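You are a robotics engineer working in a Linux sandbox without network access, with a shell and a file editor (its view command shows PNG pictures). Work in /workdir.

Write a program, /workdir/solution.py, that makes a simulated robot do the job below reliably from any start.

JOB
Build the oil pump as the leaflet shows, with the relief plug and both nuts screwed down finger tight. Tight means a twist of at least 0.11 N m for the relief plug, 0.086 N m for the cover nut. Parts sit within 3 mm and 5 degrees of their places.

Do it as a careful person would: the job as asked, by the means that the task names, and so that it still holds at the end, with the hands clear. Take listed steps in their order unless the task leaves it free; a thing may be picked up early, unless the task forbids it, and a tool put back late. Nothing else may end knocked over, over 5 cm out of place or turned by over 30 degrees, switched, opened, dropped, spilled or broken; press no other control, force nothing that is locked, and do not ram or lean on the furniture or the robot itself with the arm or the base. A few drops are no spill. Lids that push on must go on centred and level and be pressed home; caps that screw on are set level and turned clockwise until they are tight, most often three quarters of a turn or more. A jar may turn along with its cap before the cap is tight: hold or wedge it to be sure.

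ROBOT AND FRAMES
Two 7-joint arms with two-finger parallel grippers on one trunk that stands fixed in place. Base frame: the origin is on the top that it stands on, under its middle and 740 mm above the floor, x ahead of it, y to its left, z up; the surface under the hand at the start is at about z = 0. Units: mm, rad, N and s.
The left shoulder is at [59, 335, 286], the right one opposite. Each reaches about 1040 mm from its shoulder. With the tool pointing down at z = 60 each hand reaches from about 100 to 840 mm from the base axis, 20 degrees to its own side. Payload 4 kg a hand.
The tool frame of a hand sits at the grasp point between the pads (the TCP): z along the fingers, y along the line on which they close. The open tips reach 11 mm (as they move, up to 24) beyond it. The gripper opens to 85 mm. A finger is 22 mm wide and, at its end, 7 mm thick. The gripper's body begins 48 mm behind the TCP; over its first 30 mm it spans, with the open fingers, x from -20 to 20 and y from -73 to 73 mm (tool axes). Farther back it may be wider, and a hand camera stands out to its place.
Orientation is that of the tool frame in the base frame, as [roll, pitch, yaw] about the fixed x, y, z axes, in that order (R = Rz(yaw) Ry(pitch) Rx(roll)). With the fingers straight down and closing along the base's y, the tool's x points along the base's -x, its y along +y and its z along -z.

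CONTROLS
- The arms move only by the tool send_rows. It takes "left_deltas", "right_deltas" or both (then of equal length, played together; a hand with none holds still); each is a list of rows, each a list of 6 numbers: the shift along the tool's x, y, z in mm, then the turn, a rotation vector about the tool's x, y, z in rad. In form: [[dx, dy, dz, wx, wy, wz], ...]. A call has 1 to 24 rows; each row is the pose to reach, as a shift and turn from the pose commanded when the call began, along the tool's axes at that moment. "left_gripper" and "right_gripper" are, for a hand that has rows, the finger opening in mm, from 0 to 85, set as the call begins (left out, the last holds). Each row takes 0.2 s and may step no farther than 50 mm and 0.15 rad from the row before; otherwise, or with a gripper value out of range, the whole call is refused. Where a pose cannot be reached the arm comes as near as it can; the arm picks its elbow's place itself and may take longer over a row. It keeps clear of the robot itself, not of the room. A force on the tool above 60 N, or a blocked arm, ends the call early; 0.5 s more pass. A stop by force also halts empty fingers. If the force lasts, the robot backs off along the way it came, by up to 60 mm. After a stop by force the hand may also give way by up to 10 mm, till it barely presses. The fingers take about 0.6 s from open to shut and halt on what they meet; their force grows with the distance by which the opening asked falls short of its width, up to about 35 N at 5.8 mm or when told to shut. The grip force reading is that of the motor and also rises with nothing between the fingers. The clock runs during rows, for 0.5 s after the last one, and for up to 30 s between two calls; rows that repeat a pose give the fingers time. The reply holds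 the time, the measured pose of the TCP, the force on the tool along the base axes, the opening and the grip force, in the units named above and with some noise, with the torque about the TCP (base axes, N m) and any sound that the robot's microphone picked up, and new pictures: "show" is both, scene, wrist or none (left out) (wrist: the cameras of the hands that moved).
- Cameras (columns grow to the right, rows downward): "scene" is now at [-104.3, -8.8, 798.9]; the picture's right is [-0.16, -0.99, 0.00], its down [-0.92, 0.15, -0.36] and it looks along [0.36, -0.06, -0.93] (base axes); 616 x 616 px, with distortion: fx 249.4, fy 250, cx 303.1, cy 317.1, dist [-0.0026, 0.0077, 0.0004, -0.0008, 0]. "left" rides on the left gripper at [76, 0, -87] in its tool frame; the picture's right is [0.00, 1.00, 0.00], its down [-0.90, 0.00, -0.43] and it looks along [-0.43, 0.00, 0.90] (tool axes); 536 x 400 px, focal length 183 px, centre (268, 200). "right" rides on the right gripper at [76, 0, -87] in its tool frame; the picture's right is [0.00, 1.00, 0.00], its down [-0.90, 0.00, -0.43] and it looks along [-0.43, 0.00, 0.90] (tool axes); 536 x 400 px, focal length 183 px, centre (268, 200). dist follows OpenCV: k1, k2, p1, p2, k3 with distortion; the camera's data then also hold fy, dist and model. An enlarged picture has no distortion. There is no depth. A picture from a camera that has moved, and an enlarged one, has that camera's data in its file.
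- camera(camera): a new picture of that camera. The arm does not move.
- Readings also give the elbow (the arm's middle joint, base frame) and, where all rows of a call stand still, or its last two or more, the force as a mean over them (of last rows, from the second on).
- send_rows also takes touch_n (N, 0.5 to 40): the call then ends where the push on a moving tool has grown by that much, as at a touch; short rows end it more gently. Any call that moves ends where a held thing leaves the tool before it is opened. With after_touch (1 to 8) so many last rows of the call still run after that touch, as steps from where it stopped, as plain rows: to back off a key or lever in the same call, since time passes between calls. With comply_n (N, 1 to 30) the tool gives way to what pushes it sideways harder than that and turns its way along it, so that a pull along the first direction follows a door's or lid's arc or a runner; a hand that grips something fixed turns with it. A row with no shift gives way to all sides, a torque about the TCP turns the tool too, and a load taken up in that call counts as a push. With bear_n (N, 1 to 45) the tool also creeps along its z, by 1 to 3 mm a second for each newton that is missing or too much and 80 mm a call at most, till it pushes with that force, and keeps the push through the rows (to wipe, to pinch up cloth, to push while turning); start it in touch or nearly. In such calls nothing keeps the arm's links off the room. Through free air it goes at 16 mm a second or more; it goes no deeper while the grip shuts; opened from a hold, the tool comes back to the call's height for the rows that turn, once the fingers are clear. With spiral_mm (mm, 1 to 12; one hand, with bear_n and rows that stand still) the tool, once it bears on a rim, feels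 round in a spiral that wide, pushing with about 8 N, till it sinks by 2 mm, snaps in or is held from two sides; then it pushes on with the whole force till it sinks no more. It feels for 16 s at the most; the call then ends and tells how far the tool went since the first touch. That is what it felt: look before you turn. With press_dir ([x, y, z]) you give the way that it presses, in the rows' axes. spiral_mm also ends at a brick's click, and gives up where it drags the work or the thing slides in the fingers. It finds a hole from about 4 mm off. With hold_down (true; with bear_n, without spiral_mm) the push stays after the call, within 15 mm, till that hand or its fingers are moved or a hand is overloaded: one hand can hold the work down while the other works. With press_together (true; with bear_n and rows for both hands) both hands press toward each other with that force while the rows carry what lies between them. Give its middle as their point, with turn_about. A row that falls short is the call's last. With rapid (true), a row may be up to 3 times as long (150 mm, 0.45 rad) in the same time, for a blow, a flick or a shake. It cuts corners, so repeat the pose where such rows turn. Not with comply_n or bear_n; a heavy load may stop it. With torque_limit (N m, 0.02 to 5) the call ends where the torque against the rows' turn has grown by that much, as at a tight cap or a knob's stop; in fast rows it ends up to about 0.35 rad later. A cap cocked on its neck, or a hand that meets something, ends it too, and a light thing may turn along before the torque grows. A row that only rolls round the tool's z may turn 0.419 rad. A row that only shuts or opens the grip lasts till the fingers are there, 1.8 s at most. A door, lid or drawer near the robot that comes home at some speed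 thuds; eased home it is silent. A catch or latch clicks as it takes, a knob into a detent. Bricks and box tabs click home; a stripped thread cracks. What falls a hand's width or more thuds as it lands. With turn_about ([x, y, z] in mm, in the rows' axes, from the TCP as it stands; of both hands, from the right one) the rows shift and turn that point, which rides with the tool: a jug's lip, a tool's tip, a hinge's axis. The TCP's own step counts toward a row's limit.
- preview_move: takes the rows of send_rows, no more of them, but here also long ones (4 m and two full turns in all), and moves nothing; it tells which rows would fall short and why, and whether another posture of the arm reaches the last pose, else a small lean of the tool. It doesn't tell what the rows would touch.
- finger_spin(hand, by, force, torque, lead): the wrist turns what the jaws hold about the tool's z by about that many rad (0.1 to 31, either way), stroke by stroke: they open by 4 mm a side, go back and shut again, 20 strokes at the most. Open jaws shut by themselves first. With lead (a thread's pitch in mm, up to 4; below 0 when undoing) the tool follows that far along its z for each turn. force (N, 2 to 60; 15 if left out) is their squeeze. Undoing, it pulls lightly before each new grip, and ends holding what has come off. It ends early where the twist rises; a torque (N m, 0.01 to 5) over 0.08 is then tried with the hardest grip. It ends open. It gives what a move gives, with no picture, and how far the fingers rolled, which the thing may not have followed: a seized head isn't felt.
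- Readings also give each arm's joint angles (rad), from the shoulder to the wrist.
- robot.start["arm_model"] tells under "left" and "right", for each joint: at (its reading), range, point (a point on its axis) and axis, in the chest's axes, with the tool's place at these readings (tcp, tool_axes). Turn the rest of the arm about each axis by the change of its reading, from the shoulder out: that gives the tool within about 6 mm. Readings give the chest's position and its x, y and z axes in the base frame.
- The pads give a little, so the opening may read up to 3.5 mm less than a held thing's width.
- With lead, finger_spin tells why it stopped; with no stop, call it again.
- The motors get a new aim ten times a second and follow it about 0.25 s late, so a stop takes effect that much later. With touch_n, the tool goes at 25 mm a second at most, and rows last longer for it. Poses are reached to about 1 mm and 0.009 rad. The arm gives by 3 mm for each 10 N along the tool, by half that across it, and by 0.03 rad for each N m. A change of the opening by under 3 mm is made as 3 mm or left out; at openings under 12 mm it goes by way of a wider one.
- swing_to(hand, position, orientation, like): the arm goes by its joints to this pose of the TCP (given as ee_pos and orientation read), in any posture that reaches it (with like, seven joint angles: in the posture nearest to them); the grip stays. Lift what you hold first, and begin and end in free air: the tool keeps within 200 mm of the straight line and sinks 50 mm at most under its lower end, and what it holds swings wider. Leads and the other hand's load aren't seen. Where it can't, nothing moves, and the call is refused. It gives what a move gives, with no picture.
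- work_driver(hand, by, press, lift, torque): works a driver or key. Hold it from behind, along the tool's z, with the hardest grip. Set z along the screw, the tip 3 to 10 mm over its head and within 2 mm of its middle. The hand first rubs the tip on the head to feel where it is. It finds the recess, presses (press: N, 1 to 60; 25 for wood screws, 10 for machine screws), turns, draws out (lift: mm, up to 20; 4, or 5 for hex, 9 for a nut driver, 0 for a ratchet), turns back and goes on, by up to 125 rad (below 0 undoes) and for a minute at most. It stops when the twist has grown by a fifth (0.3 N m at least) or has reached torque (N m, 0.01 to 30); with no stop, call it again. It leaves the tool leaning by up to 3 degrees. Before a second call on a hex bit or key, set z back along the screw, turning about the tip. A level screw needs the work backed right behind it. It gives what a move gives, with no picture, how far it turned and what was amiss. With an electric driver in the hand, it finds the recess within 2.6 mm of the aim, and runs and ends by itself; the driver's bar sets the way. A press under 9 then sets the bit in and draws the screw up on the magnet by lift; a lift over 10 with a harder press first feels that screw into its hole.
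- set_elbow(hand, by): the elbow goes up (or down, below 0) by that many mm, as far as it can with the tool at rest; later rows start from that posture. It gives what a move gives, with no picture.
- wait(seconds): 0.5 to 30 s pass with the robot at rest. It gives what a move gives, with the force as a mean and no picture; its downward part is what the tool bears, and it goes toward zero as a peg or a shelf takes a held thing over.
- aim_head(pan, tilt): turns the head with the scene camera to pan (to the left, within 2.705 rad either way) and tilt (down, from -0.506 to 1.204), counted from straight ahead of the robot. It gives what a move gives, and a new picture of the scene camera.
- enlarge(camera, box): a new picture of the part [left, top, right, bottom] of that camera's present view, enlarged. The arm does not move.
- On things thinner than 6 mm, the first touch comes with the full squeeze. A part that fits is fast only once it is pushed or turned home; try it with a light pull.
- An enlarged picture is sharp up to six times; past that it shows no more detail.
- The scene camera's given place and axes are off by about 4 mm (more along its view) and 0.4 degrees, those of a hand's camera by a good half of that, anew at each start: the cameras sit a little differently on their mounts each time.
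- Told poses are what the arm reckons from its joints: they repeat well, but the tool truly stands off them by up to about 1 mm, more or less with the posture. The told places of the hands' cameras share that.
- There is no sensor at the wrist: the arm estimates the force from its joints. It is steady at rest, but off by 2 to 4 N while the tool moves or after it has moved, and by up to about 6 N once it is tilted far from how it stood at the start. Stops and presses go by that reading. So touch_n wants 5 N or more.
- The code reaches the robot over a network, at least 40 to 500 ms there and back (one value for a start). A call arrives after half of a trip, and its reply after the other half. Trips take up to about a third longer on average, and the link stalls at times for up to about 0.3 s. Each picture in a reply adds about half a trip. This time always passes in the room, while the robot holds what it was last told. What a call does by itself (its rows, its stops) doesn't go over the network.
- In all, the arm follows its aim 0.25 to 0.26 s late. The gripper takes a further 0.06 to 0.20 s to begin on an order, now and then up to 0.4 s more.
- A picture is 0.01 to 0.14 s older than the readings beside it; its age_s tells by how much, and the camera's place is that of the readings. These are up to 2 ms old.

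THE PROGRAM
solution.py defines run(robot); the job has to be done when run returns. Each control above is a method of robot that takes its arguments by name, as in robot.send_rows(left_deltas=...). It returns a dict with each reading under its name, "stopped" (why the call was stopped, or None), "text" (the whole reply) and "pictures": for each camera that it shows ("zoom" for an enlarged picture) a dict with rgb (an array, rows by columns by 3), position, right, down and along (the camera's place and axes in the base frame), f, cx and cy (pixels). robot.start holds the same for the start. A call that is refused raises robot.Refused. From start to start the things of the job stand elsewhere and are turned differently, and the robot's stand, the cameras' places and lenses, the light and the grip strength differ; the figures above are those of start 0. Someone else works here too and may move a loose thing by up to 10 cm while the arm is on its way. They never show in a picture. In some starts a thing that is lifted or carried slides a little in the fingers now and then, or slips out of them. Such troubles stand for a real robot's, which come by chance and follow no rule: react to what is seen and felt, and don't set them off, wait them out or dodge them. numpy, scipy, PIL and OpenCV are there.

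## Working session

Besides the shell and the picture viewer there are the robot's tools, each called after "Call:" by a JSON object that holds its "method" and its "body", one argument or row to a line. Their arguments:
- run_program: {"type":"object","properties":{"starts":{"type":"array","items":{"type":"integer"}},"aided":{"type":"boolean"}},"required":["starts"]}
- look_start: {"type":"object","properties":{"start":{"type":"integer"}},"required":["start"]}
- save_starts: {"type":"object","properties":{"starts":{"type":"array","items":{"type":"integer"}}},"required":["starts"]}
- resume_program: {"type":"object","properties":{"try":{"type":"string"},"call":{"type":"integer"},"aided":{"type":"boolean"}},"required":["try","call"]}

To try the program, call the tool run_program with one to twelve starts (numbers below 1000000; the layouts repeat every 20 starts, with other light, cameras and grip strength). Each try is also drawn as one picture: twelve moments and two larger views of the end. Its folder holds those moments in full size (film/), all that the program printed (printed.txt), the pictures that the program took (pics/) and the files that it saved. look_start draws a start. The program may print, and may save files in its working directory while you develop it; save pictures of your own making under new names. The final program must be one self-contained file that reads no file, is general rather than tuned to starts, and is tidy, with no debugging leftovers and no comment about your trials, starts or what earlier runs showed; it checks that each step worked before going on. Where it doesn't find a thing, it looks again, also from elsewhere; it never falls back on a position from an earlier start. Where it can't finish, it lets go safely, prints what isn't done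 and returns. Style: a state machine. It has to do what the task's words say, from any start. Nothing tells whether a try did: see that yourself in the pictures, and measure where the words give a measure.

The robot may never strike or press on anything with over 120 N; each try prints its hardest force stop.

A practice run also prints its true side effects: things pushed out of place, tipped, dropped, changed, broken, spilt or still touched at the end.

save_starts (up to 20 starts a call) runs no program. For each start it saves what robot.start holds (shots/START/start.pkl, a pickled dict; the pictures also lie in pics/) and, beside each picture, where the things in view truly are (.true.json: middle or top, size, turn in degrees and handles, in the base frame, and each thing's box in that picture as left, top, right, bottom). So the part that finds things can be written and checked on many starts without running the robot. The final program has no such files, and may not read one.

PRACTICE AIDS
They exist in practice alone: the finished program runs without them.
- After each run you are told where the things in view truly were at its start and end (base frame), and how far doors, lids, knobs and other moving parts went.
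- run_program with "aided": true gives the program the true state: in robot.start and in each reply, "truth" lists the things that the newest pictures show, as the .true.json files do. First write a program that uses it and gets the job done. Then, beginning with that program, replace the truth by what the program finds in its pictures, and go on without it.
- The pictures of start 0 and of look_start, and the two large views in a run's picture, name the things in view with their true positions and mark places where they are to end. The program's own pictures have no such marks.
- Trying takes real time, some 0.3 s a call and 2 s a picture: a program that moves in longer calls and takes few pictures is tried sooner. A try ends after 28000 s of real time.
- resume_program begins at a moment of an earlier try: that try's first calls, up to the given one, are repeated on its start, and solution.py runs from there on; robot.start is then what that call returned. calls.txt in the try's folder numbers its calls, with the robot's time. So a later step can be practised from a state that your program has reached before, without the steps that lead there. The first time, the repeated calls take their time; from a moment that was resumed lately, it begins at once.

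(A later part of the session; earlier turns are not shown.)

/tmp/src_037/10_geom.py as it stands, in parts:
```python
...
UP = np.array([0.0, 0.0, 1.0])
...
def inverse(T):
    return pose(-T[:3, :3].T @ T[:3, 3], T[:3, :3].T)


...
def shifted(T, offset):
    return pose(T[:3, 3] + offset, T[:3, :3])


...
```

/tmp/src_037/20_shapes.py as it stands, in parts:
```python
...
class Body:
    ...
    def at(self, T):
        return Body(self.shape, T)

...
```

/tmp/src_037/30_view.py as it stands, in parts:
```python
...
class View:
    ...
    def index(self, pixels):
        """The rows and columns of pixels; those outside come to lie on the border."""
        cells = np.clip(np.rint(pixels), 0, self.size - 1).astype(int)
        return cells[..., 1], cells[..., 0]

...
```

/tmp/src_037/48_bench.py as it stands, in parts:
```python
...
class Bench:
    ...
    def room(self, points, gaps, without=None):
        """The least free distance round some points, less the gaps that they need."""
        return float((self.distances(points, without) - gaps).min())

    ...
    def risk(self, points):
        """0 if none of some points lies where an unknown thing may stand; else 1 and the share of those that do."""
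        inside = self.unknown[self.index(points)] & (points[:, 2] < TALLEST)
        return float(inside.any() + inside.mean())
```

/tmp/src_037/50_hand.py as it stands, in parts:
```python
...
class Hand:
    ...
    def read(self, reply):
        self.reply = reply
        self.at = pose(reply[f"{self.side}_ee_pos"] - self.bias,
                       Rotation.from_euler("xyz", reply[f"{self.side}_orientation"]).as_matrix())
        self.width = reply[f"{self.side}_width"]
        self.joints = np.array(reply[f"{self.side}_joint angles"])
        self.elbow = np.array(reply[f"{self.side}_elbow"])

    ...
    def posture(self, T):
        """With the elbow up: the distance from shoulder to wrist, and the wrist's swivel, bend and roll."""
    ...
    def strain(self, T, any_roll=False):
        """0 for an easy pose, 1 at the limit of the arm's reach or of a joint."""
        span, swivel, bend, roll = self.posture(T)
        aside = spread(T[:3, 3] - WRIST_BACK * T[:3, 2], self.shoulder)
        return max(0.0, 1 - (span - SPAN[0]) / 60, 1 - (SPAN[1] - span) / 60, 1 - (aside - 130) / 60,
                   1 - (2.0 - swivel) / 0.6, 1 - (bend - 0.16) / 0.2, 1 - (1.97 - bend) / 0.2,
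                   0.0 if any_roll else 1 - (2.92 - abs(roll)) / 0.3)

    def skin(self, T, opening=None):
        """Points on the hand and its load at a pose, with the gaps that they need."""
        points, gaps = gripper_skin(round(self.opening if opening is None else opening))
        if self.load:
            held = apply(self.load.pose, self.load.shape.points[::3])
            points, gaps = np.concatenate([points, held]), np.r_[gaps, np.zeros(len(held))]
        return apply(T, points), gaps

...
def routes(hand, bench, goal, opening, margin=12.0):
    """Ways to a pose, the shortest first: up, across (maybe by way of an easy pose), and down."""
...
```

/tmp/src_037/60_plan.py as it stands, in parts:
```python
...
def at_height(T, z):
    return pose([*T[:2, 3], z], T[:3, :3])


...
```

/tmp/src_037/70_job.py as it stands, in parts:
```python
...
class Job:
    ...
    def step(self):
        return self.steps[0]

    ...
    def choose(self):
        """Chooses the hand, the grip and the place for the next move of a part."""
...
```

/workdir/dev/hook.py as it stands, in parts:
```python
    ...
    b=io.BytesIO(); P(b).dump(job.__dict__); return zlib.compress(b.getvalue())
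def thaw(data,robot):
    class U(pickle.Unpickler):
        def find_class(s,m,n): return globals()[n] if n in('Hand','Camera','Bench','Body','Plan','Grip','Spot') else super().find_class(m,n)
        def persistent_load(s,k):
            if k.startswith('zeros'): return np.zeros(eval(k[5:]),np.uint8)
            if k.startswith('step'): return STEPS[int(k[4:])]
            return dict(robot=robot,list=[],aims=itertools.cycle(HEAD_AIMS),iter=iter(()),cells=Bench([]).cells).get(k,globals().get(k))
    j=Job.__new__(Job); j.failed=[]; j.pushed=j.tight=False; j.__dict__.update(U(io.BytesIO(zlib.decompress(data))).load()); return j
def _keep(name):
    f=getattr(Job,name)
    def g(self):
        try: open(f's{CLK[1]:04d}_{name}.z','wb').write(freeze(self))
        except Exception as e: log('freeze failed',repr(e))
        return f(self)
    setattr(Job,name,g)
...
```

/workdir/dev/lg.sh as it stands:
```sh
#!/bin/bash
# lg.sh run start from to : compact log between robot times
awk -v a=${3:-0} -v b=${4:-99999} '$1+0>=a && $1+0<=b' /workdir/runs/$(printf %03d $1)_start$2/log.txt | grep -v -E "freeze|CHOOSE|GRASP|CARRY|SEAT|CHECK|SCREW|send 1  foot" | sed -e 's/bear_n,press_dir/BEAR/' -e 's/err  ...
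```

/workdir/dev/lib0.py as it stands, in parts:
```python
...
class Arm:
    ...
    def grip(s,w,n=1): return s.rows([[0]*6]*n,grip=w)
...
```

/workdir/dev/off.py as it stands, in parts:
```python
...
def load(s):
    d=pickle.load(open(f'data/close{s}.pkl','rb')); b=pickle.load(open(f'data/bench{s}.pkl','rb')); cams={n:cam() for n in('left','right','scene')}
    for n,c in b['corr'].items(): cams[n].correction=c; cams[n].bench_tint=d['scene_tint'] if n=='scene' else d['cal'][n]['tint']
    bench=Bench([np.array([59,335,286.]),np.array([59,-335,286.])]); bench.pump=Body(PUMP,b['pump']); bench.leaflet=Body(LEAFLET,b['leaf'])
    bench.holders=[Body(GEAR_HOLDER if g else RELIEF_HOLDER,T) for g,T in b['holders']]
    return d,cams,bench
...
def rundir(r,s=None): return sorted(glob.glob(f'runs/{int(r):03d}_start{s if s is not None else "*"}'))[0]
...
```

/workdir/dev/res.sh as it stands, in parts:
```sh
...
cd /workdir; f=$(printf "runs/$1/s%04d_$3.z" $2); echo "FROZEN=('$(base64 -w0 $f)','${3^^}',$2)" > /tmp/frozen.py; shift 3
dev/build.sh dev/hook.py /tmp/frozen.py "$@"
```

```bash
cd /workdir && dev/lg.sh 37 18 0 9999 200 | grep -v " spots " | cut -c1-200 | sed -n '1,200p' | awk '$1+0>200' | head -120
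```

```text
 205.3 spot 33 plunger [249.61 -153.89 12. ] 0.88 -> nut [252.41 -155.83 6. ] t0 0.79
 224.3 spot 36 gear [254.4 478.61 25. ] 0.85 -> gear [252.61 477.3 22.5 ] t0 0.71
 246.0 spot 41 gear [57.93 528.19 25. ] 0.58 -> None 
 246.0 PREVIEW [572.48 426.89 151.82] left hand would fall short: row 24 (row 24: joint 7 at its end (1 is at the shoulder); short by 1.0 mm and 0.279 rad; another posture of the arm reaches the last 
 246.0 PREVIEW [572.48 426.89 151.82] left hand would fall short: row 24 (row 24: joint 7 at its end (1 is at the shoulder); short by 1.0 mm and 0.279 rad; another posture of the arm reaches the last 
 246.0 PREVIEW [572.48 426.89 151.82] left hand would fall short: row 23, 24 (row 23: joint 7 at its end (1 is at the shoulder); short by 1.0 mm and 0.349 rad; another posture of the arm reaches the l
 283.1 spot 45 gear [612.57 403.74 25. ] 0.23 -> None 
 315.2 spot 51 gear [438.67 784.18 25. ] 0.15 -> None 
 352.2 spot 57 gear [390.89 -447.24 25. ] 0.18 -> None 
 388.7 spot 63 gear [290.61 -435.96 25. ] 0.17 -> None 
 388.7 SURVEY drive gear right
 407.5 MAP drive gear None
 429.8 spot 76 gear [333.4 399.53 25. ] 0.97 -> gear [347.85 402. 19.16] t90 0.68
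 429.8 plan left STAGE gear [347.85 402. 19.16] t90 lean 30.26 w 12 26.00 tips 42.47
 444.4 hover 79 0.83 [-0.23 -0.55 -0.01] [0.2 -0.17 -0.04]
 447.9 send 8 touch_n at [369.3 400.1 33.6] w 26.40 F [0.2 0.7 1.6] 
 449.4 send 1 at [369. 400. 33.6] w 11.60 F [0.2 0.8 2. ] 
 453.7 send 14 foot [42.9 63.86 97.87] w 11.60 F [-0.8 0.2 -3.2] 
 458.3 send 14 foot [219.8 89.83 14.83] w 11.60 F [0.1 1.7 -1.4] 
 458.3 SET_DOWN drive gear left
 458.3 in hand 80 0.57 0.42 shift [-6.92 0.04 6.44] turn [-0.65 17.64 0.13]
 461.1 send 5 touch_n foot [220.02 89.72 0.49] w 11.60 F [0.4 -0.3 -1.3] 
 477.9 spot 81 gear [340. -40. 43.] 2.00 -> gear [353.2 -30.37 19.14] t90 0.64
 477.9 plan left seat gear [353.2 -30.37 19.14] t90 lean 45.53 w 12 26.00 tips 45.75
 489.9 hover 84 0.66 [0.41 -0.08 -0.01] [0.04 0.22 0.27]
 493.3 send 8 touch_n at [327.9 -42.1 33.8] w 25.70 F [-0.7 0.5 0.7] 
 494.6 send 1 at [327.7 -42.1 33.7] w 0.00 F [-0.8 0. 0.6] 
 495.9 TROUBLE grasp Trouble('the fingers did not close on the drive gear')
 495.9 RECOVER drive gear left
 514.7 spot 86 gear [372.39 -18.89 25. ] 0.97 -> gear [386.98 -11.41 19.51] t89 0.70
 514.7 plan left STAGE gear [386.98 -11.41 19.51] t89 lean 29.45 w 12 26.00 tips 42.47
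 527.5 hover 89 0.68 [-0.14 0.02 -0.11] [0. 0.08 0.17]
 531.0 send 8 touch_n at [405.1 -2.4 34.2] w 25.70 F [1.2 0.2 2.6] 
 532.3 send 1 at [405.1 -2.4 34.3] w 11.60 F [0.8 1. 2.1] 
 536.7 send 17 foot [248.14 139.96 33.82] w 11.60 F [-0.7 2.2 -0.6] 
 540.6 send 16 foot [219.95 90.13 14.69] w 11.60 F [-2.1 -0.9 -1. ] 
 540.6 SET_DOWN drive gear left
 540.6 in hand 90 0.57 0.33 shift [0.61 0.16 0.21] turn [0. 0.17 0.32]
 543.5 send 5 touch_n foot [220.27 89.84 0.54] w 11.60 F [-1. -0.5 -1.6] 
 560.9 spot 91 gear [340. -40. 43.] 2.00 -> gear [340.18 -39.41 43. ] t0 0.74
 560.9 plan left seat gear [340.18 -39.41 43. ] t0 lean 0.00 w 12 26.00 tips 42.00
 574.3 hover 94 0.69 [0.09 0.37 -0.02] [-0.2 -0.07 0.14]
 577.7 send 8 touch_n at [339.6 -38.6 66.6] w 25.70 F [-1.4 -1. 2. ] 
 578.8 send 1 at [339.8 -38.6 66.7] w 11.60 F [-1. -1.1 2. ] 
 583.6 send 18 foot [-17.1 -0.51 64.17] w 11.60 F [-0.3 0. -3.1] 
 583.6 in hand 95 0.64 0.52 shift [0.01 0.31 -0.26] turn [-0.14 -0.26 -0.11]
 583.6 pump 0.73 [0.03 -0.22 0. ] [0.01]
 586.6 send 5 foot [-17.04 -0.41 47.13] w 11.60 F [0.9 -0.6 -1.7] 
 590.4 send 15 BEAR foot [-16.68 0.15 18.14] w 11.60 F [-0.9 0.8 8.7] 
 608.2 in seat 96 0.64 [0.1 0.3 -0.46] turn [-0.05 0.03 0.42] colour 1.00
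 608.2 plan left seat gear [252.61 477.3 22.5 ] t0 lean 15.00 w 38.40 52.40 tips 14.97
 619.6 hover 98 0.73 [0.38 -0.08 -0.07] [0.01 0.04 -0.05]
 623.0 send 8 touch_n at [257.4 483.2 50.3] w 52.50 F [0.8 3.1 0.4] 
 624.8 send 1 at [257.2 483.5 50.3] w 38.30 F [0. 2.6 0.6] 
 630.5 send 22 foot [17.2 1.31 63.63] w 38.30 F [0.3 -0.4 -0.2] 
 630.5 in hand 99 0.71 0.61 shift [-0.41 0.05 -0.05] turn [0.01 -0.11 0.28]
 630.5 pump 0.84 [-0.25 -0.27 -0. ] [-0.06]
 633.2 send 3 foot [17.24 -0.1 59.35] w 38.30 F [-0.6 0.5 -0.4] 
 635.9 send 10 BEAR foot [17.24 0.1 41.98] w 38.30 F [-0.4 1.5 7.4] 
 650.5 in seat 100 0.69 [-0.16 -0.04 -0.16] turn [0.15 -0.03 36.91] colour 1.00
 650.5 plan left seat plunger [354.94 305.3 10. ] t0 lean 0.00 w 14 28.00 tips 14.50
 661.5 hover 102 0.89 [0.14 -0.14 -0.13] [0.01 0.15 0. ]
 665.0 send 8 touch_n at [355.1 305. 39. ] w 28.10 F [0.1 2. 2. ] 
 666.3 send 1 at [355.2 305. 39. ] w 13.50 F [0.2 1.9 2. ] 
 669.9 send 13 foot [0.34 65.93 85.57] w 13.50 F [0.4 -0.1 0.9] 
 669.9 in hand 103 0.77 0.58 shift [-0.26 -0.04 -0.41] turn [0.02 0.16 -0. ]
 669.9 pump 0.67 [-0.11 -0.35 -0. ] [-0.05]
 672.1 send 3 foot [0.2 65.9 81.37] w 13.50 F [0.7 -0.2 0.3] 
 675.0 send 11 BEAR foot [0.62 66.5 72.97] w 13.50 F [-0.6 1.4 9. ] 
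 677.4 send 4 foot [0.22 66.19 83.37] w 13.50 F [0.3 -0.1 0.4] 
 680.4 send 11 BEAR foot [0.64 66.29 73.67] w 13.50 F [0.4 2.1 8.8] 
 682.8 send 4 foot [-0.36 64.39 83.87] w 13.50 F [0.3 -0.6 1.6] 
 685.9 send 12 BEAR foot [0.06 65.68 65.37] w 13.50 F [3.9 0.1 2.1] 
 688.1 send 3 foot [0.54 64.69 72.37] w 13.50 F [0.9 0.7 -0.6] 
 690.4 send 8 BEAR foot [0.54 65.43 65.47] w 13.50 F [-1.1 2.8 10.4] 
 700.6 in seat 104 0.84 [0.24 0.1 -3.16] turn [0.06 -0.02 -0. ] colour 1.00
 700.6 plan right STAGE spring [198.52 -112.85 6.28] t90 lean 30.19 w 13 27.00 tips 5.97
 711.1 hover 106 0.80 [0.28 0.56 -0.31] [1.13 -0.2 -0.35]
 713.9 send 8 touch_n at [202.13 -95.33 35.8 ] w 27.70 F [1.5 -2.6 2.7] stopped in row 5 (right hand): TOUCH
 713.9 TROUBLE grasp Trouble('the fingers met something on their way to the relief spring')
 713.9 RECOVER relief spring right
 734.5 spot 108 spring [199.16 -112. 15. ] 0.91 -> spring [198.66 -113.25 6.4 ] t89 0.58
 734.5 plan left STAGE spring [198.66 -113.25 6.4 ] t89 lean 0.60 w 13 27.00 tips 5.00
 751.3 hover 111 0.69 [-0.73 0.32 -0.19] [-0.71 0.13 -0.05]
 754.7 send 8 touch_n at [198.4 -112.5 27.1] w 27.10 F [-0.5 0. -0.2] 
 756.0 send 1 at [198.4 -112.6 27.2] w 12.50 F [-0.6 0. -0.2] 
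 759.4 send 12 foot [205.96 82.01 21.56] w 12.50 F [-0.4 -0.5 -0.2] 
 759.4 SET_DOWN relief spring left
 759.4 in hand 112 0.66 0.59 shift [-0.15 -0.03 0.79] turn [0. -0.08 0.33]
 761.8 send 5 touch_n foot [206.36 81.8 6.7 ] w 12.50 F [-2.1 -0.1 -0.8] 
 782.0 spot 113 spring [340. -40. 6.23] 2.00 -> spring [339.69 -39.9 6.48] t89 0.62
 782.0 plan left STAGE spring [339.69 -39.9 6.48] t89 lean 29.09 w 13 27.00 tips 6.97
 791.5 hover 116 0.80 [0.09 -0.64 -0.18] [-0.61 -0.34 0.37]
 794.9 send 8 touch_n at [345.8 -50.7 28.9] w 27.10 F [0.7 -0.3 3.2] 
 796.2 send 1 at [345.9 -50.8 29. ] w 12.50 F [0.7 -0.4 3.2] 
 799.8 send 13 foot [191.27 78.83 19.94] w 12.50 F [1.1 -1. 1.5] 
 803.3 send 12 foot [180.12 89.76 15.45] w 12.50 F [-0.2 0.5 0.7] 
 803.3 SET_DOWN relief spring left
 803.3 in hand 117 0.84 0.58 shift [0.11 -0.14 0.71] turn [-0.05 -1.13 -0.08]
 805.7 send 5 touch_n foot [180.35 89.86 0.36] w 12.50 F [-0.7 0. 1.9] 
 808.3 TROUBLE find Trouble('no hand gets a view of the place')
 808.3 RECOVER relief spring left
 828.0 send 4 at [298.9 -70. 60.7] w 21.10 F [-1.3 -0.5 0.9] left hand out of reach, approached as far as the arm can left hand out of reach, approached as far as the arm can: row 3 (row 3: the arm wo
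 828.0 TROUBLE search Trouble('no hand gets a view of the place')
 828.0 RECOVER relief spring left
 832.5 send 3 at [299. -69.9 60.6] w 21.10 F [-1.2 -0.5 1.1] left hand out of reach, approached as far as the arm can left hand out of reach, approached as far as the arm can: row 1 (row 1: the arm wo
 832.5 TROUBLE search Trouble('no hand gets a view of the place')
 832.5 RECOVER relief spring left
 837.1 send 4 at [299. -69.9 60.6] w 21.10 F [-1.2 -0.6 0.9] left hand out of reach, approached as far as the arm can left hand out of reach, approached as far as the arm can: row 1 (row 1: the arm wo
 837.1 TROUBLE search Trouble('no hand gets a view of the place')
 837.1 RECOVER relief spring left
 841.7 send 4 at [299. -69.9 60.6] w 21.10 F [-1.2 -0.6 1. ] left hand out of reach, approached as far as the arm can left hand out of reach, approached as far as the arm can: row 1 (row 1: the arm wo
 841.7 TROUBLE search Trouble('no hand gets a view of the place')
 841.7 RECOVER relief spring left
 846.3 send 4 at [299. -69.9 60.6] w 21.10 F [-1.2 -0.6 1. ] left hand out of reach, approached as far as the arm can left hand out of reach, approached as far as the arm can: row 1 (row 1: the arm wo
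 846.3 TROUBLE search Trouble('no hand gets a view of the place')
 846.3 RECOVER relief spring left
 850.9 send 4 at [299. -69.9 60.6] w 21.10 F [-1.3 -0.6 1. ] left hand out of reach, approached as far as the arm can left hand out of reach, approached as far as the arm can: row 1 (row 1: the arm wo
 850.9 TROUBLE search Trouble('no hand gets a view of the place')
 850.9 RECOVER relief spring left
```

```bash
cd /workdir && dev/lg.sh 37 9 1000 9999 220 | grep -v " spots " | head -120
```

```text
1050.0 spin (24.0, 1.25, 0.15) foot [52.05 24.04 64.37] tilt 1.01 w 21.10 16.06 6 None
1072.4 spin (24.0, 1.25, 0.15) foot [52.49 23.88 64.57] tilt 0.80 w 21.10 1.06 3 the twist at the wrist rose to the torque asked for
1084.3 in seat 86 0.88 [0.2 -0.38 0.13] turn [0.02 -0.04 47.02] colour 1.00
1084.3 plan right STAGE nut [100.85 198.89 7.76] t101 lean 4.98 w 16.80 30.80 tips -0.34
1084.3 PREVIEW [102.45 200.55 28.86] right hand would fall short: row 14, 15, 16, 17, 18, 19, 20, 21, 22, 23, 24 (row 14: the arm would meet the other arm; short by 15.0 mm and 0.14 rad; another posture of the arm reache
1084.3 PREVIEW [102.45 200.55 28.86] right hand would fall short: row 17, 18, 19, 20, 21, 22, 23, 24 (row 17: the arm would meet the other arm; short by 7.0 mm and 0.105 rad; another posture of the arm reaches the last p
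1084.3 PREVIEW [102.45 200.55 28.86] right hand would fall short: row 17, 18, 19, 20, 21, 22, 23, 24 (row 17: the arm would meet the other arm; short by 7.0 mm and 0.105 rad; another posture of the arm reaches the last p
1084.3 plan right STAGE nut [100.85 198.89 7.76] t101 lean 4.98 w 16.80 30.80 tips -0.34
1084.3 PREVIEW [102.45 200.55 28.86] right hand would fall short: row 9, 10, 11, 12, 14, 15, 16, 17, 18, 19, 20, 21 (row 9: the arm would meet the other arm; short by 11.0 mm and 0.07 rad; another posture of the arm reac
1084.3 PREVIEW [102.45 200.55 28.86] right hand would fall short: row 13, 14, 15, 17, 18, 19, 20, 21, 22, 23, 24 (row 13: the arm would meet the other arm; short by 15.0 mm and 0.07 rad; another posture of the arm reache
1084.3 PREVIEW [102.45 200.55 28.86] right hand would fall short: row 15, 16, 17, 18, 19, 20, 21, 22, 23, 24 (row 15: the arm would meet the other arm; short by 15.0 mm and 0.07 rad; another posture of the arm reaches th
1084.3 plan right STAGE nut [100.85 198.89 7.76] t101 lean 19.23 w 16.80 30.80 tips 0.50
1107.4 hover 88 0.67 [-0.15 -0.34 -0.25] [0.33 -0.18 0.23]
1111.2 send 8 touch_n at [96.21 197.69 29.69] w 30.40 F [0. 0.7 0.6] 
1112.6 send 1 at [96.21 197.79 29.89] w 16.80 F [0. 0.7 0.6] 
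1116.6 send 12 foot [258.65 50.04 52.24] w 16.80 F [-2.2 -1.2 0.1] 
1119.7 send 11 foot [384.28 138.13 23.35] w 16.80 F [0.5 -0.1 0.2] 
1119.7 SET_DOWN cover nut right
1119.7 in hand 89 0.66 0.64 shift [-0.11 0.11 0.29] turn [-0.04 -0.01 0.09]
1122.4 send 5 touch_n foot [383.73 138.35 8.25] w 16.80 F [0.4 -0.9 0.7] 
1141.2 spot 90 nut [340. -160. 8.4] 2.00 -> nut [341.69 -161.07 7.58] t100 0.69
1141.2 plan right STAGE nut [341.69 -161.07 7.58] t100 lean 10.48 w 16.80 30.80 tips -1.50
1147.8 hover 93 0.79 [0.2 -0.29 -0.08] [0.08 0.24 -0.05]
1151.8 send 8 touch_n at [346.11 -167.51 27.59] w 30.40 F [-0.9 0.2 0.8] 
1153.1 send 1 at [345.71 -167.61 27.29] w 16.80 F [-1.7 -0.1 0.1] 
1160.8 send 18 foot [187.74 97.01 19.7 ] w 16.80 F [-2.1 -1.3 0.8] 
1160.8 SET_DOWN cover nut right
1160.8 in hand 94 0.77 0.74 shift [-0.15 0.1 0.03] turn [-0.01 0.03 0.21]
1163.6 send 5 touch_n foot [187.41 97. 5.06] w 16.80 F [-2.3 -1.8 -0.2] 
1182.9 spot 95 nut [300. 40. 9.76] 2.00 -> nut [294.19 44.37 6. ] t0 0.84
1182.9 plan right seat nut [294.19 44.37 6. ] t0 lean 0.00 w 13.10 27.10 tips 3.35
1190.7 hover 98 0.80 [-0.5 0.04 -0.13] [0.07 -0.15 0.55]
1194.5 send 8 touch_n at [293.01 44.89 27.49] w 26.80 F [-0.9 1. 0.3] 
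1196.0 send 1 at [293.01 44.89 27.59] w 12.80 F [-1. 1.2 0.3] 
1196.0 TROUBLE carry Trouble('there is no way to carry the cover nut on')
1196.0 RECOVER cover nut right
1216.5 send 7 foot [185.23 93.46 15.07] w 12.80 F [-1.7 1. -0.5] 
1216.5 SET_DOWN cover nut right
1216.5 in hand 99 0.67 0.65 shift [-0.12 0.17 0.07] turn [-0.02 -0.18 0.15]
1219.3 send 5 touch_n foot [184.96 94. -0.1 ] w 12.80 F [-0.7 -0.7 0.9] 
1237.9 spot 100 nut [293.69 44.4 5.87] 2.00 -> nut [293.9 44.89 6. ] t0 0.82
1237.9 plan right seat nut [293.9 44.89 6. ] t0 lean 0.00 w 13.10 27.10 tips 3.35
1249.0 hover 103 0.79 [0.3 0.17 -0.13] [-0.17 -0.18 -0.64]
1252.9 send 8 touch_n at [294.21 45.69 27.99] w 27.10 F [-0.5 1.6 0.9] 
1254.3 send 1 at [294.21 45.69 28.09] w 12.80 F [-0.5 1.4 1.1] 
1254.3 TROUBLE carry Trouble('there is no way to carry the cover nut on')
1254.3 RECOVER cover nut right
1273.7 send 7 foot [184.01 93.82 15.27] w 12.80 F [-1.6 -0.1 1.1] 
1273.7 SET_DOWN cover nut right
1273.7 in hand 104 0.55 0.46 shift [-0.09 0.16 -0.42] turn [0.01 -0.12 -0.06]
1276.7 send 6 touch_n foot [184.82 94.41 0.28] w 12.80 F [0.3 1.1 0.3] 
1300.4 spot 105 nut [294.21 45.06 5.87] 2.00 -> nut [294.32 44.94 6. ] t0 0.79
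1300.4 plan right seat nut [294.32 44.94 6. ] t0 lean 0.00 w 13.10 27.10 tips 3.35
1311.5 hover 108 0.81 [0.21 -0.2 -0.1 ] [-0.22 0.12 0.75]
1315.4 send 8 touch_n at [294.31 44.89 27.89] w 27.10 F [-0.3 1.5 0.6] 
1316.8 send 1 at [294.21 44.99 27.89] w 12.80 F [-1.1 -0.2 0.8] 
1316.8 TROUBLE carry Trouble('there is no way to carry the cover nut on')
1316.8 RECOVER cover nut right
1337.1 send 7 foot [184.96 94.15 15.1 ] w 12.80 F [0. 0.8 -0.2] 
1337.1 SET_DOWN cover nut right
1337.1 in hand 109 0.77 0.69 shift [-0.16 -0.02 -0.31] turn [0.01 -0.05 0.07]
1340.1 send 6 touch_n foot [184.69 94.56 0.22] w 12.80 F [-0.7 0.8 -1. ] 
1363.1 spot 110 nut [294.53 44.74 5.9 ] 2.00 -> nut [294.5 44.8 6. ] t0 0.80
1363.1 plan right seat nut [294.5 44.8 6. ] t0 lean 0.00 w 13.10 27.10 tips 3.35
1372.5 hover 113 0.81 [-0.1 -0.4 -0.11] [0.1 0.3 -0.75]
1376.3 send 8 touch_n at [294.61 44.79 27.29] w 27.60 F [-0.5 0.4 0.7] 
1377.8 send 1 at [294.61 44.79 27.39] w 12.80 F [-0.4 0.3 1. ] 
1377.8 TROUBLE carry Trouble('there is no way to carry the cover nut on')
1377.8 RECOVER cover nut right
1401.7 send 7 foot [185.04 93.83 14.89] w 0.00 F [-0.9 0.2 1.2] stopped in row 5 (right hand): the held thing left the tool
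1401.7 TROUBLE carry Trouble('the right hand was stopped on its way: stopped in row 5 (right hand): the held thing left the tool; the commanded pose is now the measured one')
1401.7 RECOVER cover nut right
1422.0 spot 115 plunger [295.69 46.02 12. ] 0.95 -> nut [295.99 46.06 6. ] t0 0.82
1422.0 plan right seat nut [295.99 46.06 6. ] t0 lean 0.00 w 13.10 27.10 tips 3.35
1438.2 hover 118 0.75 [0.23 0.22 -0.11] [0.21 0.19 0.3 ]
1442.0 send 8 touch_n at [296.81 45.99 27.59] w 26.80 F [-1. -0.7 0.8] 
1443.4 send 1 at [296.91 45.99 27.59] w 13.20 F [-1.1 -0.7 1. ] 
1443.4 TROUBLE carry Trouble('there is no way to carry the cover nut on')
1443.4 RECOVER cover nut right
1466.8 send 7 foot [183.92 96.41 14.99] w 13.20 F [0. 1.9 0.1] 
1466.8 SET_DOWN cover nut right
1466.8 in hand 119 0.76 0.67 shift [0.13 0.29 0.24] turn [0.01 -0.5 -0.08]
1469.5 send 5 touch_n foot [183.91 96.45 -0.15] w 12.80 F [-0.9 0.8 1.8] 
1487.5 spot 120 nut [296.22 46.28 5.89] 2.00 -> nut [296.51 45.88 6. ] t0 0.79
1487.5 plan right STAGE nut [296.51 45.88 6. ] t0 lean 0.00 w 16.80 30.80 tips 4.00
1496.9 hover 123 0.79 [-0.12 0.08 -0.11] [-0.06 -0.14 -0.57]
1500.6 send 8 touch_n at [296.31 45.79 28.29] w 30.80 F [-0.6 0.6 0.5] 
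1502.1 send 1 at [296.41 45.89 28.39] w 14.80 F [-0.6 0.6 0.7] 
1505.0 send 8 foot [189.58 140.07 15.59] w 14.80 F [-0.2 -0.4 -0.1] 
1505.0 SET_DOWN cover nut right
1505.0 in hand 124 0.72 0.68 shift [-0.1 0.12 -0.1 ] turn [-0.01 -0.05 -0.01]
1507.7 send 5 touch_n foot [190.03 139.73 0.29] w 14.80 F [-0.9 0. -1.1] 
1525.7 spot 125 nut [340. 40. 6.] 2.00 -> nut [339.7 39.36 6. ] t0 0.81
1525.7 plan right seat nut [339.7 39.36 6. ] t0 lean 0.00 w 13.10 27.10 tips 3.35
1539.0 hover 128 0.80 [-0.05 0.23 -0.09] [0.07 -0.14 -0.48]
1542.8 send 8 touch_n at [339.41 39.39 27.59] w 26.80 F [-0.9 0.3 1.1] 
1544.1 send 1 at [339.51 39.49 27.59] w 12.80 F [-0.8 0.2 1.1] 
1544.1 TROUBLE carry Trouble('there is no way to carry the cover nut on')
1544.1 RECOVER cover nut right
1564.7 send 7 foot [189.87 139.9 15.21] w 12.80 F [-1.5 -0.9 0.8] 
1564.7 SET_DOWN cover nut right
1564.7 in hand 129 0.70 0.62 shift [-0.17 0.27 0.21] turn [-0.02 -0.42 0.22]
1567.4 send 5 touch_n foot [189.79 139.81 0.7 ] w 12.80 F [0.1 0.3 1. ] 
1585.3 spot 130 nut [339.65 39.59 5.91] 2.00 -> nut [339.21 39.68 6. ] t0 0.76
1585.3 plan right seat nut [339.21 39.68 6. ] t0 lean 0.00 w 13.10 27.10 tips 3.35
1596.3 hover 133 0.78 [0.36 -0.11 -0.08] [-0.08 -0.2 0.87]
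1600.2 send 8 touch_n at [339.41 39.19 27.49] w 27.60 F [0. -0.1 -1.8] 
1601.6 send 1 at [339.41 39.19 27.49] w 12.80 F [-0.1 -0.3 -1.8] 
1601.6 TROUBLE carry Trouble('there is no way to carry the cover nut on')
1601.6 RECOVER cover nut right
1620.4 send 7 foot [189.76 139.44 14.22] w 12.80 F [-0.1 0. 0.4] 
1620.4 SET_DOWN cover nut right
1620.4 in hand 134 0.53 0.50 shift [-0.39 0.05 0.52] turn [0.01 -1.34 0.05]
1623.2 send 5 touch_n foot [189.95 139.61 0.4 ] w 12.80 F [-0.6 -0.3 -1.4] 
1626.1 FINISH cover nut right
```

```bash
cd /workdir && grep -E "^ *(79[6-9]|80[0-9]|82[0-9]|832)\." runs/037_start18/log.txt | cut -c1-520 | awk '!s[substr($0,1,120)]++' | head -40; cat dev/off.py; ls runs/037_start18/*.z | tail -22 | xargs -n1 basename | tr '\n' ' '; ls runs/037_start9/*.z | tail -30 | xargs -n1 basename | tr '\n' ' '
```

```text
 796.2    send 1  at [345.9 -50.8  29. ] err [-0.28 -0.11 -0.16] [ 0.08 -0.09  0.07] w 12.50 F [ 0.7 -0.4  3.2] 
 796.2 CARRY relief spring left
 799.8    send 13  foot [191.27  78.83  19.94] err [ 0.16 -0.29 -0.14] [-0.24  0.14  0.12] w 12.50 F [ 1.1 -1.   1.5] 
 803.3    send 12  foot [180.12  89.76  15.45] err [ 0.29 -0.31 -0.41] [ 0.08 -0.01  0.01] w 12.50 F [-0.2  0.5  0.7] 
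 803.3 SET_DOWN relief spring left
 803.3   in hand 117 0.84 0.58 shift [ 0.11 -0.14  0.71] turn [-0.05 -1.13 -0.08]
 805.7    send 5 touch_n foot [180.35  89.86   0.36] err [ 0.01 -0.14 -0.3 ] [ 0.08 -0.23 -0.13] w 12.50 F [-0.7  0.   1.9] 
 806.8    send 1  foot [180.35  89.86   0.46] err [ 0.1  -0.14 -0.34] [ 0.08 -0.23 -0.13] w 21.10 F [-0.7 -0.1  2. ] 
 808.3 TROUBLE find Trouble('no hand gets a view of the place')
 808.3 RECOVER relief spring left
 828.0    send 4  at [298.9 -70.   60.7] err [ 0.16 -0.8  23.69] [ 0.11 -0.23 -0.18] w 21.10 F [-1.3 -0.5  0.9] left hand out of reach, approached as far as the arm can left hand out of reach, approached as far as the arm can: row 3 (row 3: the arm would meet the robot's body; short by 13.0 mm and 0.0 rad)
 828.0 TROUBLE search Trouble('no hand gets a view of the place')
 828.0 RECOVER relief spring left
 832.5    send 3  at [299.  -69.9  60.6] err [-0.02  0.04 45.17] [-0.1  -0.    0.06] w 21.10 F [-1.2 -0.5  1.1] left hand out of reach, approached as far as the arm can left hand out of reach, approached as far as the arm can: row 1 (row 1: the arm would meet the robot's body; short by 15.0 mm and 0.0 rad)
 832.5 TROUBLE search Trouble('no hand gets a view of the place')
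 832.5 RECOVER relief spring left
"""offline helpers"""
import pickle,glob,time,types,sys
for f in sorted(glob.glob('src/*.py')): exec(compile(open(f).read(),f,'exec'))
def cam(lens=None):
    c=Camera.__new__(Camera); c.correction=np.eye(4); c.bench_tint=np.zeros(2); c.lens=lens; return c
def draw(view,bodies,k=1,others=(),crop=None):
    im=cv2.resize(view.rgb[...,::-1].copy(),None,fx=k,fy=k,interpolation=cv2.INTER_CUBIC)
    for b in bodies:
        for u in (view.project(b.edges(view.eye,others)[0])+.5)*k-.5:
            if abs(u).max()<1e4: cv2.circle(im,(int(u[0]*8),int(u[1]*8)),6,(255,0,255),-1,cv2.LINE_AA,3)
    if crop is not None:
        u=(view.project(crop[0])+.5)*k; r=int(crop[1]/view.pixel_size(crop[0])*k); im=cv2.resize(cv2.getRectSubPix(im,(2*r,2*r),tuple(map(float,u))),(crop[2],crop[2]),interpolation=cv2.INTER_AREA)
    return im
PAL={'red':(0,0,255),'blue':(255,80,0),'brass':(0,255,255),'grey':(200,200,200),'bench':(40,70,100)}
def classes(view):
    im=np.zeros_like(view.rgb)
    for n,m in view.colours.items():
        if n in PAL: im[m]=PAL[n]
    return im
def sheet(ims,cols,name='dev/v.png',w=None):
    if w: ims=[cv2.resize(i,(w,int(w*i.shape[0]/i.shape[1])),interpolation=cv2.INTER_AREA) for i in ims]
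    H=max(i.shape[0] for i in ims);W=max(i.shape[1] for i in ims)
    ims=[np.pad(i,((0,H-i.shape[0]),(0,W-i.shape[1]),(0,0))) for i in ims]; ims+=[ims[0]*0]*(-len(ims)%cols)
    cv2.imwrite(name,np.vstack([np.hstack(ims[i:i+cols]) for i in range(0,len(ims),cols)]))
def label(im,t,y=14): return cv2.putText(np.ascontiguousarray(im),str(t),(3,y),0,.5,(255,255,255),1,cv2.LINE_AA)
def survey(s):
    d=pickle.load(open(f'data/survey{s}.pkl','rb')); c=cam(d['scene']); w=View(d['wide'],c)
    c.learn_bench(w,lattice((150,500,0),10)+[270,0,0])
    return d,c,w,[View(t,c) for t in d['tiles']]
def unpack(v,cams,opening=85):
    p,bits,name=v
    if name=='scene':
        w=View(p,cams[name]); w.clear=np.unpackbits(bits)[:w.clear.size].reshape(w.clear.shape)>0; return w
    w=View(p,cams[name],[apply(p['tool'],q) for q,_ in gripper_pieces(opening)[:11]])
    w.told[:3,3]=apply(p['tool'],[76,0,-87])
    return w
SETS=[2,3,4,5,6,9,10,11,12,13,14,18]
def load(s):
    d=pickle.load(open(f'data/close{s}.pkl','rb')); b=pickle.load(open(f'data/bench{s}.pkl','rb')); cams={n:cam() for n in('left','right','scene')}
    for n,c in b['corr'].items(): cams[n].correction=c; cams[n].bench_tint=d['scene_tint'] if n=='scene' else d['cal'][n]['tint']
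    bench=Bench([np.array([59,335,286.]),np.array([59,-335,286.])]); bench.pump=Body(PUMP,b['pump']); bench.leaflet=Body(LEAFLET,b['leaf'])
    bench.holders=[Body(GEAR_HOLDER if g else RELIEF_HOLDER,T) for g,T in b['holders']]
    return d,cams,bench
def ub(b): return b and Body(globals()[b[0]],b[1])
def uv(d,cams):
    c=cams.setdefault(d['cam'],cam()); c.correction=d['corr'].copy(); c.bench_tint=d['tint']; c.name=d['cam']
    v=View(dict(d['pic'],rgb=cv2.imdecode(d['png'],1)),c); v.told=d['told']; v.clear=np.unpackbits(d['clear'])[:v.clear.size].reshape(v.clear.shape)>0; v.n=d['n']; return v
def rundir(r,s=None): return sorted(glob.glob(f'runs/{int(r):03d}_start{s if s is not None else "*"}'))[0]
def undump(f):
    d=pickle.load(open(f,'rb')); cams={}; d['views']=[uv(v,cams) for v in d['views']]; d['bodies']=[ub(b) for b in d['bodies']]; x=d['bench']
    b=Bench([np.array([59,335,286.]),np.array([59,-335,286.])]); b.pump,b.leaflet=ub(x['pump']),ub(x['leaflet'])
    b.holders,b.parts,b.seated=([ub(y) for y in x[k]] for k in('holders','parts','seated'))
    b.unknown,b.bare=(np.unpackbits(x[k])[:b.bare.size].reshape(b.bare.shape)>0 for k in('unknown','bare')); d['bench']=b; return d
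def get(r,s,n): return undump(glob.glob(f'{rundir(r,s)}/v{int(n):03d}_*.pkl')[0])
s0356_find.z s0365_choose.z s0365_find.z s0376_set_down.z s0380_find.z s0391_choose.z s0391_find.z s0400_set_down.z s0404_find.z s0405_find.z s0406_find.z s0407_find.z s0408_find.z s0409_find.z s0410_find.z s0411_find.z s0412_find.z s0413_find.z s0414_find.z s0415_find.z s0416_find.z s0417_find.z s0420_find.z s0427_set_down.z s0431_find.z s0441_choose.z s0441_find.z s0449_set_down.z s0453_find.z s0464_choose.z s0464_find.z s0472_set_down.z s0476_find.z s0487_choose.z s0487_find.z s0496_find.z s0500_find.z s0509_choose.z s0509_find.z s0517_set_down.z s0521_find.z s0531_choose.z s0531_find.z s0538_set_down.z s0542_find.z s0552_choose.z s0552_find.z s0560_set_down.z s0564_find.z s0574_choose.z s0574_find.z s0582_set_down.z 
```

View /workdir/runs/037_start18/film.png

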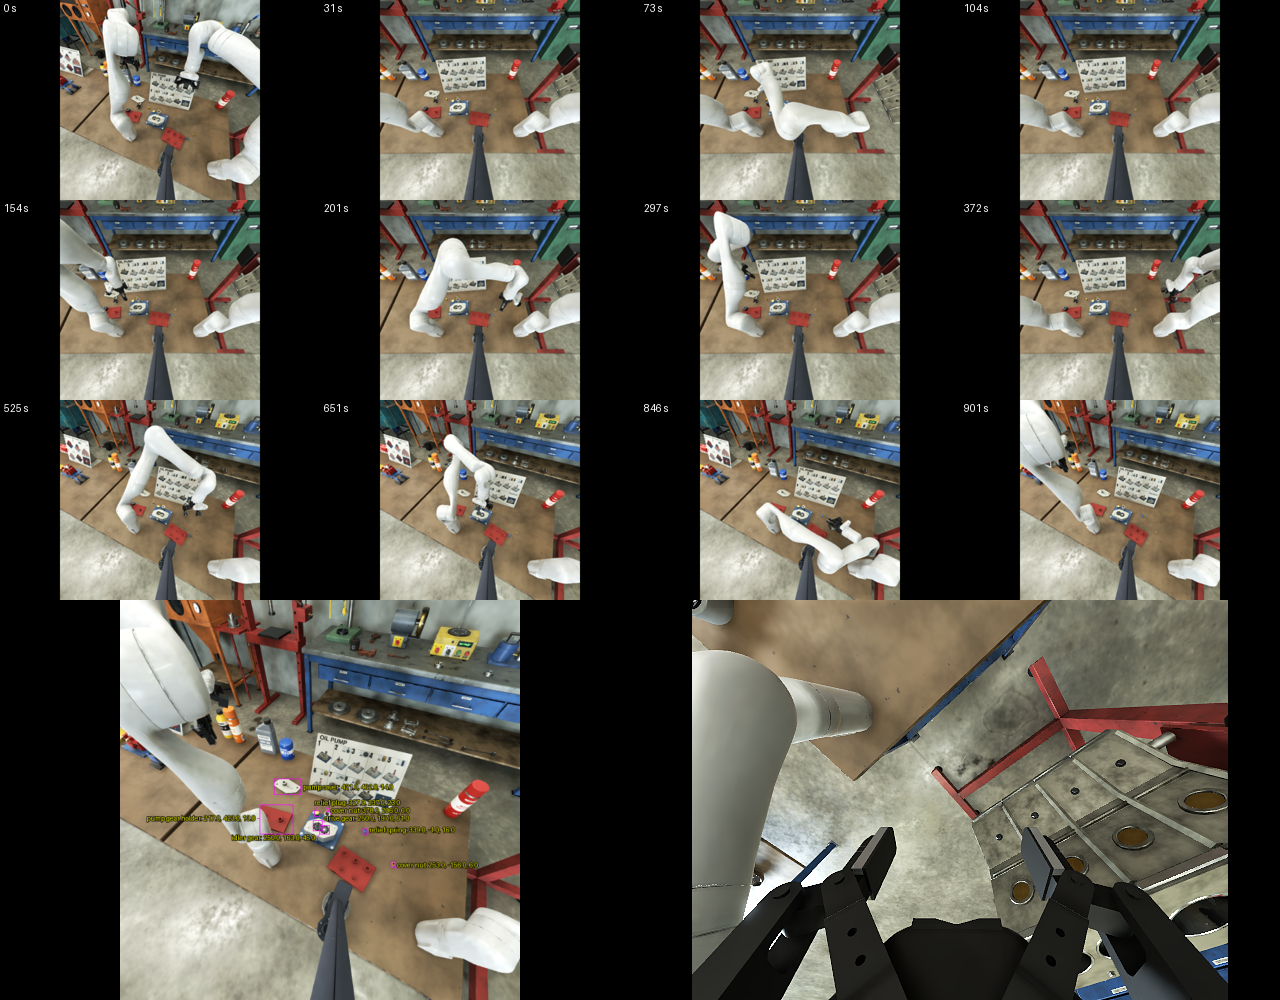

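```bash
cd /workdir && cat dev/t10.py | head -50; cat > dev/th.py <<'EOF'
"""thaw(run,start,call,state) -> job with a fake robot"""
exec(open('dev/off.py').read())
import io,zlib
np.set_printoptions(precision=2,suppress=True,linewidth=200)
_h=open('dev/hook.py').read(); exec(_h[_h.index('def thaw'):_h.index('def _keep')])
class Fake:
    class Refused(Exception): pass
    def preview_move(s,**k): return dict(text='ok')
def job_at(r,s,call,state): return thaw(open(f'{rundir(r,s)}/s{call:04d}_{state}.z','rb').read(),Fake())
EOF
cat > /tmp/a.py <<'EOF'
exec(open('dev/th.py').read())
j=job_at(37,18,404,'find'); h=j.hand; b=j.bench
print(h.aim[:3,3],h.aim[:3,2],h.posture(h.aim),h.strain(h.aim),h.joints,h.elbow)
for z in (0,25,50,80,120,180,250,330):
    T=shifted(h.aim,UP*z); p,g=h.skin(T,85); print(z,h.strain(T),np.array(h.posture(T)),b.room(p,g),p[:,2].min(),b.risk(p))
print(len(list(itertools.islice(routes(h,b,h.parking,85),3))))
j=job_at(37,9,441,'choose'); j.choose(); p=j.plan; h=p.hand; b=j.bench; print(h.side,p.seats)
h.aim=h.at=p.grasp; h.load=p.part.at(inverse(p.grip.tool)); h.opening=0; b.parts.remove(p.part); h.joints[6]=h.posture(h.aim)[3]
for c,t in itertools.islice(p.targets,3):
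    G=at_height(t,j.step.hover)@inverse(h.load.pose); print(c,G[:3,3],G[:3,0])
    for z in (0,25,50,80,120,180,250,330):
        T=shifted(G,UP*z); q,g=h.skin(T,0); print(' ',z,round(h.strain(T),2),np.array(h.posture(T)),b.room(q,g),q[:,2].min(),b.risk(q))
EOF
python3 /tmp/a.py
```

```text
"""planner on true poses"""
exec(open('dev/off.py').read())
np.set_printoptions(precision=0,suppress=True,linewidth=200)
class R: pass
KN={k.name:k for k in KINDS}
def world(s):
    d,c,wide,tiles=survey(s); r=R(); r.start=pickle.load(open(f'shots/{s}/start.pkl','rb'))
    H=[Hand(r,x) for x in('left','right')]
    if s in SETS:
        d,cams,bench=load(s); wide=unpack(d['wide'],cams); bench.parts=[Body(KN[n],T) for n,T in pickle.load(open(f'data/parts{s}.pkl','rb'))]
    else:
        bench=Bench([h.shoulder for h in H]); p=find_pump(wide)[1]; bench.leaflet=find_leaflet(wide,p)[1]; hs=find_holders(tiles,p.middle,[p,bench.leaflet])
        T=p.pose.copy(); T[:2,3]=np.round((T[:2,3]-[0,30])/50)*50+[0,30]; bench.pump=Body(PUMP,pose(T[:3,3],rot(-UP*np.pi/2)))
        tr={tuple(t['centre']):t for t in d['truth']}.values()
        for h in hs:
            t=min((t for t in tr if 'holder' in t['name']),key=lambda t:spread(t['centre'],h.middle)); bench.holders.append(h.at(shifted(h.pose,np.r_[t['centre'][:2]-h.middle[:2],0])))
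        for t in tr:
            if t['name'] in KN:
                k=KN[t['name']]; Rm=rot(UP*np.radians(t['yaw']+30*(k is NUT)))@rot([0,np.radians(t['tilt']),0]); bench.parts.append(settled(Body(k,pose(t['centre']-Rm@k.middle,Rm))))
    bench.take_in(wide,11000)
    return H,bench
def show(p,c,tg):
    T=p.part.pose@p.grip.tool; U=tg@p.grip.tool; A=lambda x:f'{np.degrees(np.arccos(np.clip(x,-1,1))):.0f}'
    return f"{c:.1f} {p.hand.side[0]} tilt {A(-T[2,2])}>{A(-U[2,2])} w{p.grip.width:.0f}+{p.opening-p.grip.width:.0f} z{p.grip.corners[:,2].min():.0f}"+('' if p.seats else f' to {tg[:2,3]} t{A(tg[2,2])}')
if __name__=='__main__':
  for s in map(int,sys.argv[1:]):
    H,bench=world(s); cur=H[1]; o=[]
    for step in STEPS:
        ps=[p for p in bench.parts if p.shape is step.kind]
        if not ps: o.append(step.kind.name+' absent'); continue
        part=ps[0]; t0=time.time(); txt=step.kind.name.split()[-1]
        seaters=[h for h in H if not step.lead or h.strain(bench.pump.pose@pose([*step.at,95],downward(0)),True)<1]
        for rep in range(3):
            c,p=next(plans_for([(h,0 if h is cur else 1) for h in H],seaters,bench,part,step),(99,None))
            if p is None: txt+=' NONE'; break
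            tg=next(p.targets)[1]; txt+=' | '+show(p,c,tg); cur=p.hand; bench.parts.remove(part)
            if p.seats: bench.seated.append(part.at(tg)); break
            Rm=tg[:3,:3]
            if abs(Rm[2,2])>.7: Rm=rot(swing(Rm[:,2],UP*np.sign(Rm[2,2])))@Rm
            part=settled(resting(part.shape,Rm,part.at(tg).middle*[1,1,0])); bench.parts.append(part)
        if rep or c>4.3: o.append(txt+f' ({time.time()-t0:.0f}s)')
    print(s,'\n   '.join(o),flush=True)
[308.87 -54.3   50.27] [ 0.44  0.76 -0.48] (np.float64(639.948196776683), 0.6087491861982464, 1.7426087184364825, np.float64(-2.6355851718635446)) 0.05195057287848215 [ 1.78  1.43  0.98  1.09 -0.15  1.6  -2.09] [-17.1 -79.9 339. ]
0 0.05195057287848215 [639.95   0.61   1.74  -2.64] -17.57316467458545 33.891250352659306 0.0
25 0.0 [637.07   0.61   1.77  -2.62] -17.57316467458545 58.891250352659306 0.0
50 0.11792483413769284 [635.17   0.62   1.79  -2.6 ] -17.57316467458545 83.89125035265931 0.0
80 0.2971542451789235 [634.17   0.62   1.83  -2.57] -17.57316467458545 113.89125035265928 0.0
120 0.5638921771509644 [635.06   0.63   1.88  -2.53] -17.57316467458545 153.89125035265928 0.0
180 1.0172535561008247 [641.08   0.66   1.97  -2.46] 2.9381430336194114 213.89125035265928 0.0
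250 1.6158159110073524 [655.02   0.71   2.09  -2.35] 30.0 283.8912503526593 0.0
330 2.377619467757932 [679.48   0.81   2.25  -2.18] 30.0 363.8912503526593 0.0
0
right True
0.8912924740435166 [177.17 282.29 107.84] [-0.87 -0.5  -0.  ]
  0 0.0 [640.07   0.     1.18   2.27] 6.474409005453438 79.99998786169867 0.0
  25 0.0 [645.69   0.     1.23   2.27] 6.474409005453438 104.99998786169866 0.0
  50 0.07 [652.23   0.     1.29   2.27] 6.474409005453438 129.99998786169866 0.0
  80 0.22 [661.23   0.     1.37   2.27] 6.474409005453438 159.99998786169866 0.0
  120 0.45 [675.13   0.     1.48   2.27] 6.474409005453438 199.99998786169866 0.0
  180 0.86 [699.76   0.     1.67   2.27] 7.809279158162056 259.9999878616987 0.0
  250 1.43 [733.66   0.     2.04   2.27] 30.0 329.9999878616987 0.0
  330 2.17 [778.33   0.     2.2    2.27] 30.0 409.9999878616987 0.0
1.9240904883901178 [177.17 282.29 107.84] [-0.5  -0.86 -0.  ]
  0 0.58 [640.07   0.     1.18   2.79] 2.5744826013829964 79.99998784845647 0.0
  25 0.58 [645.69   0.     1.23   2.79] 2.5744826013829964 104.99998784845644 0.0
  50 0.58 [652.23   0.     1.29   2.79] 2.5744826013829964 129.99998784845644 0.0
  80 0.58 [661.23   0.     1.37   2.79] 2.5744826013829964 159.99998784845644 0.0
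  120 0.58 [675.13   0.     1.48   2.79] 2.5744826013829964 199.99998784845644 0.0
  180 0.86 [699.76   0.     1.67   2.79] 2.5744826013829964 259.99998784845644 0.0
  250 1.43 [733.66   0.     2.04   2.79] 30.0 329.99998784845644 0.0
  330 2.17 [778.33   0.     2.2    2.79] 30.0 409.99998784845644 0.0
```

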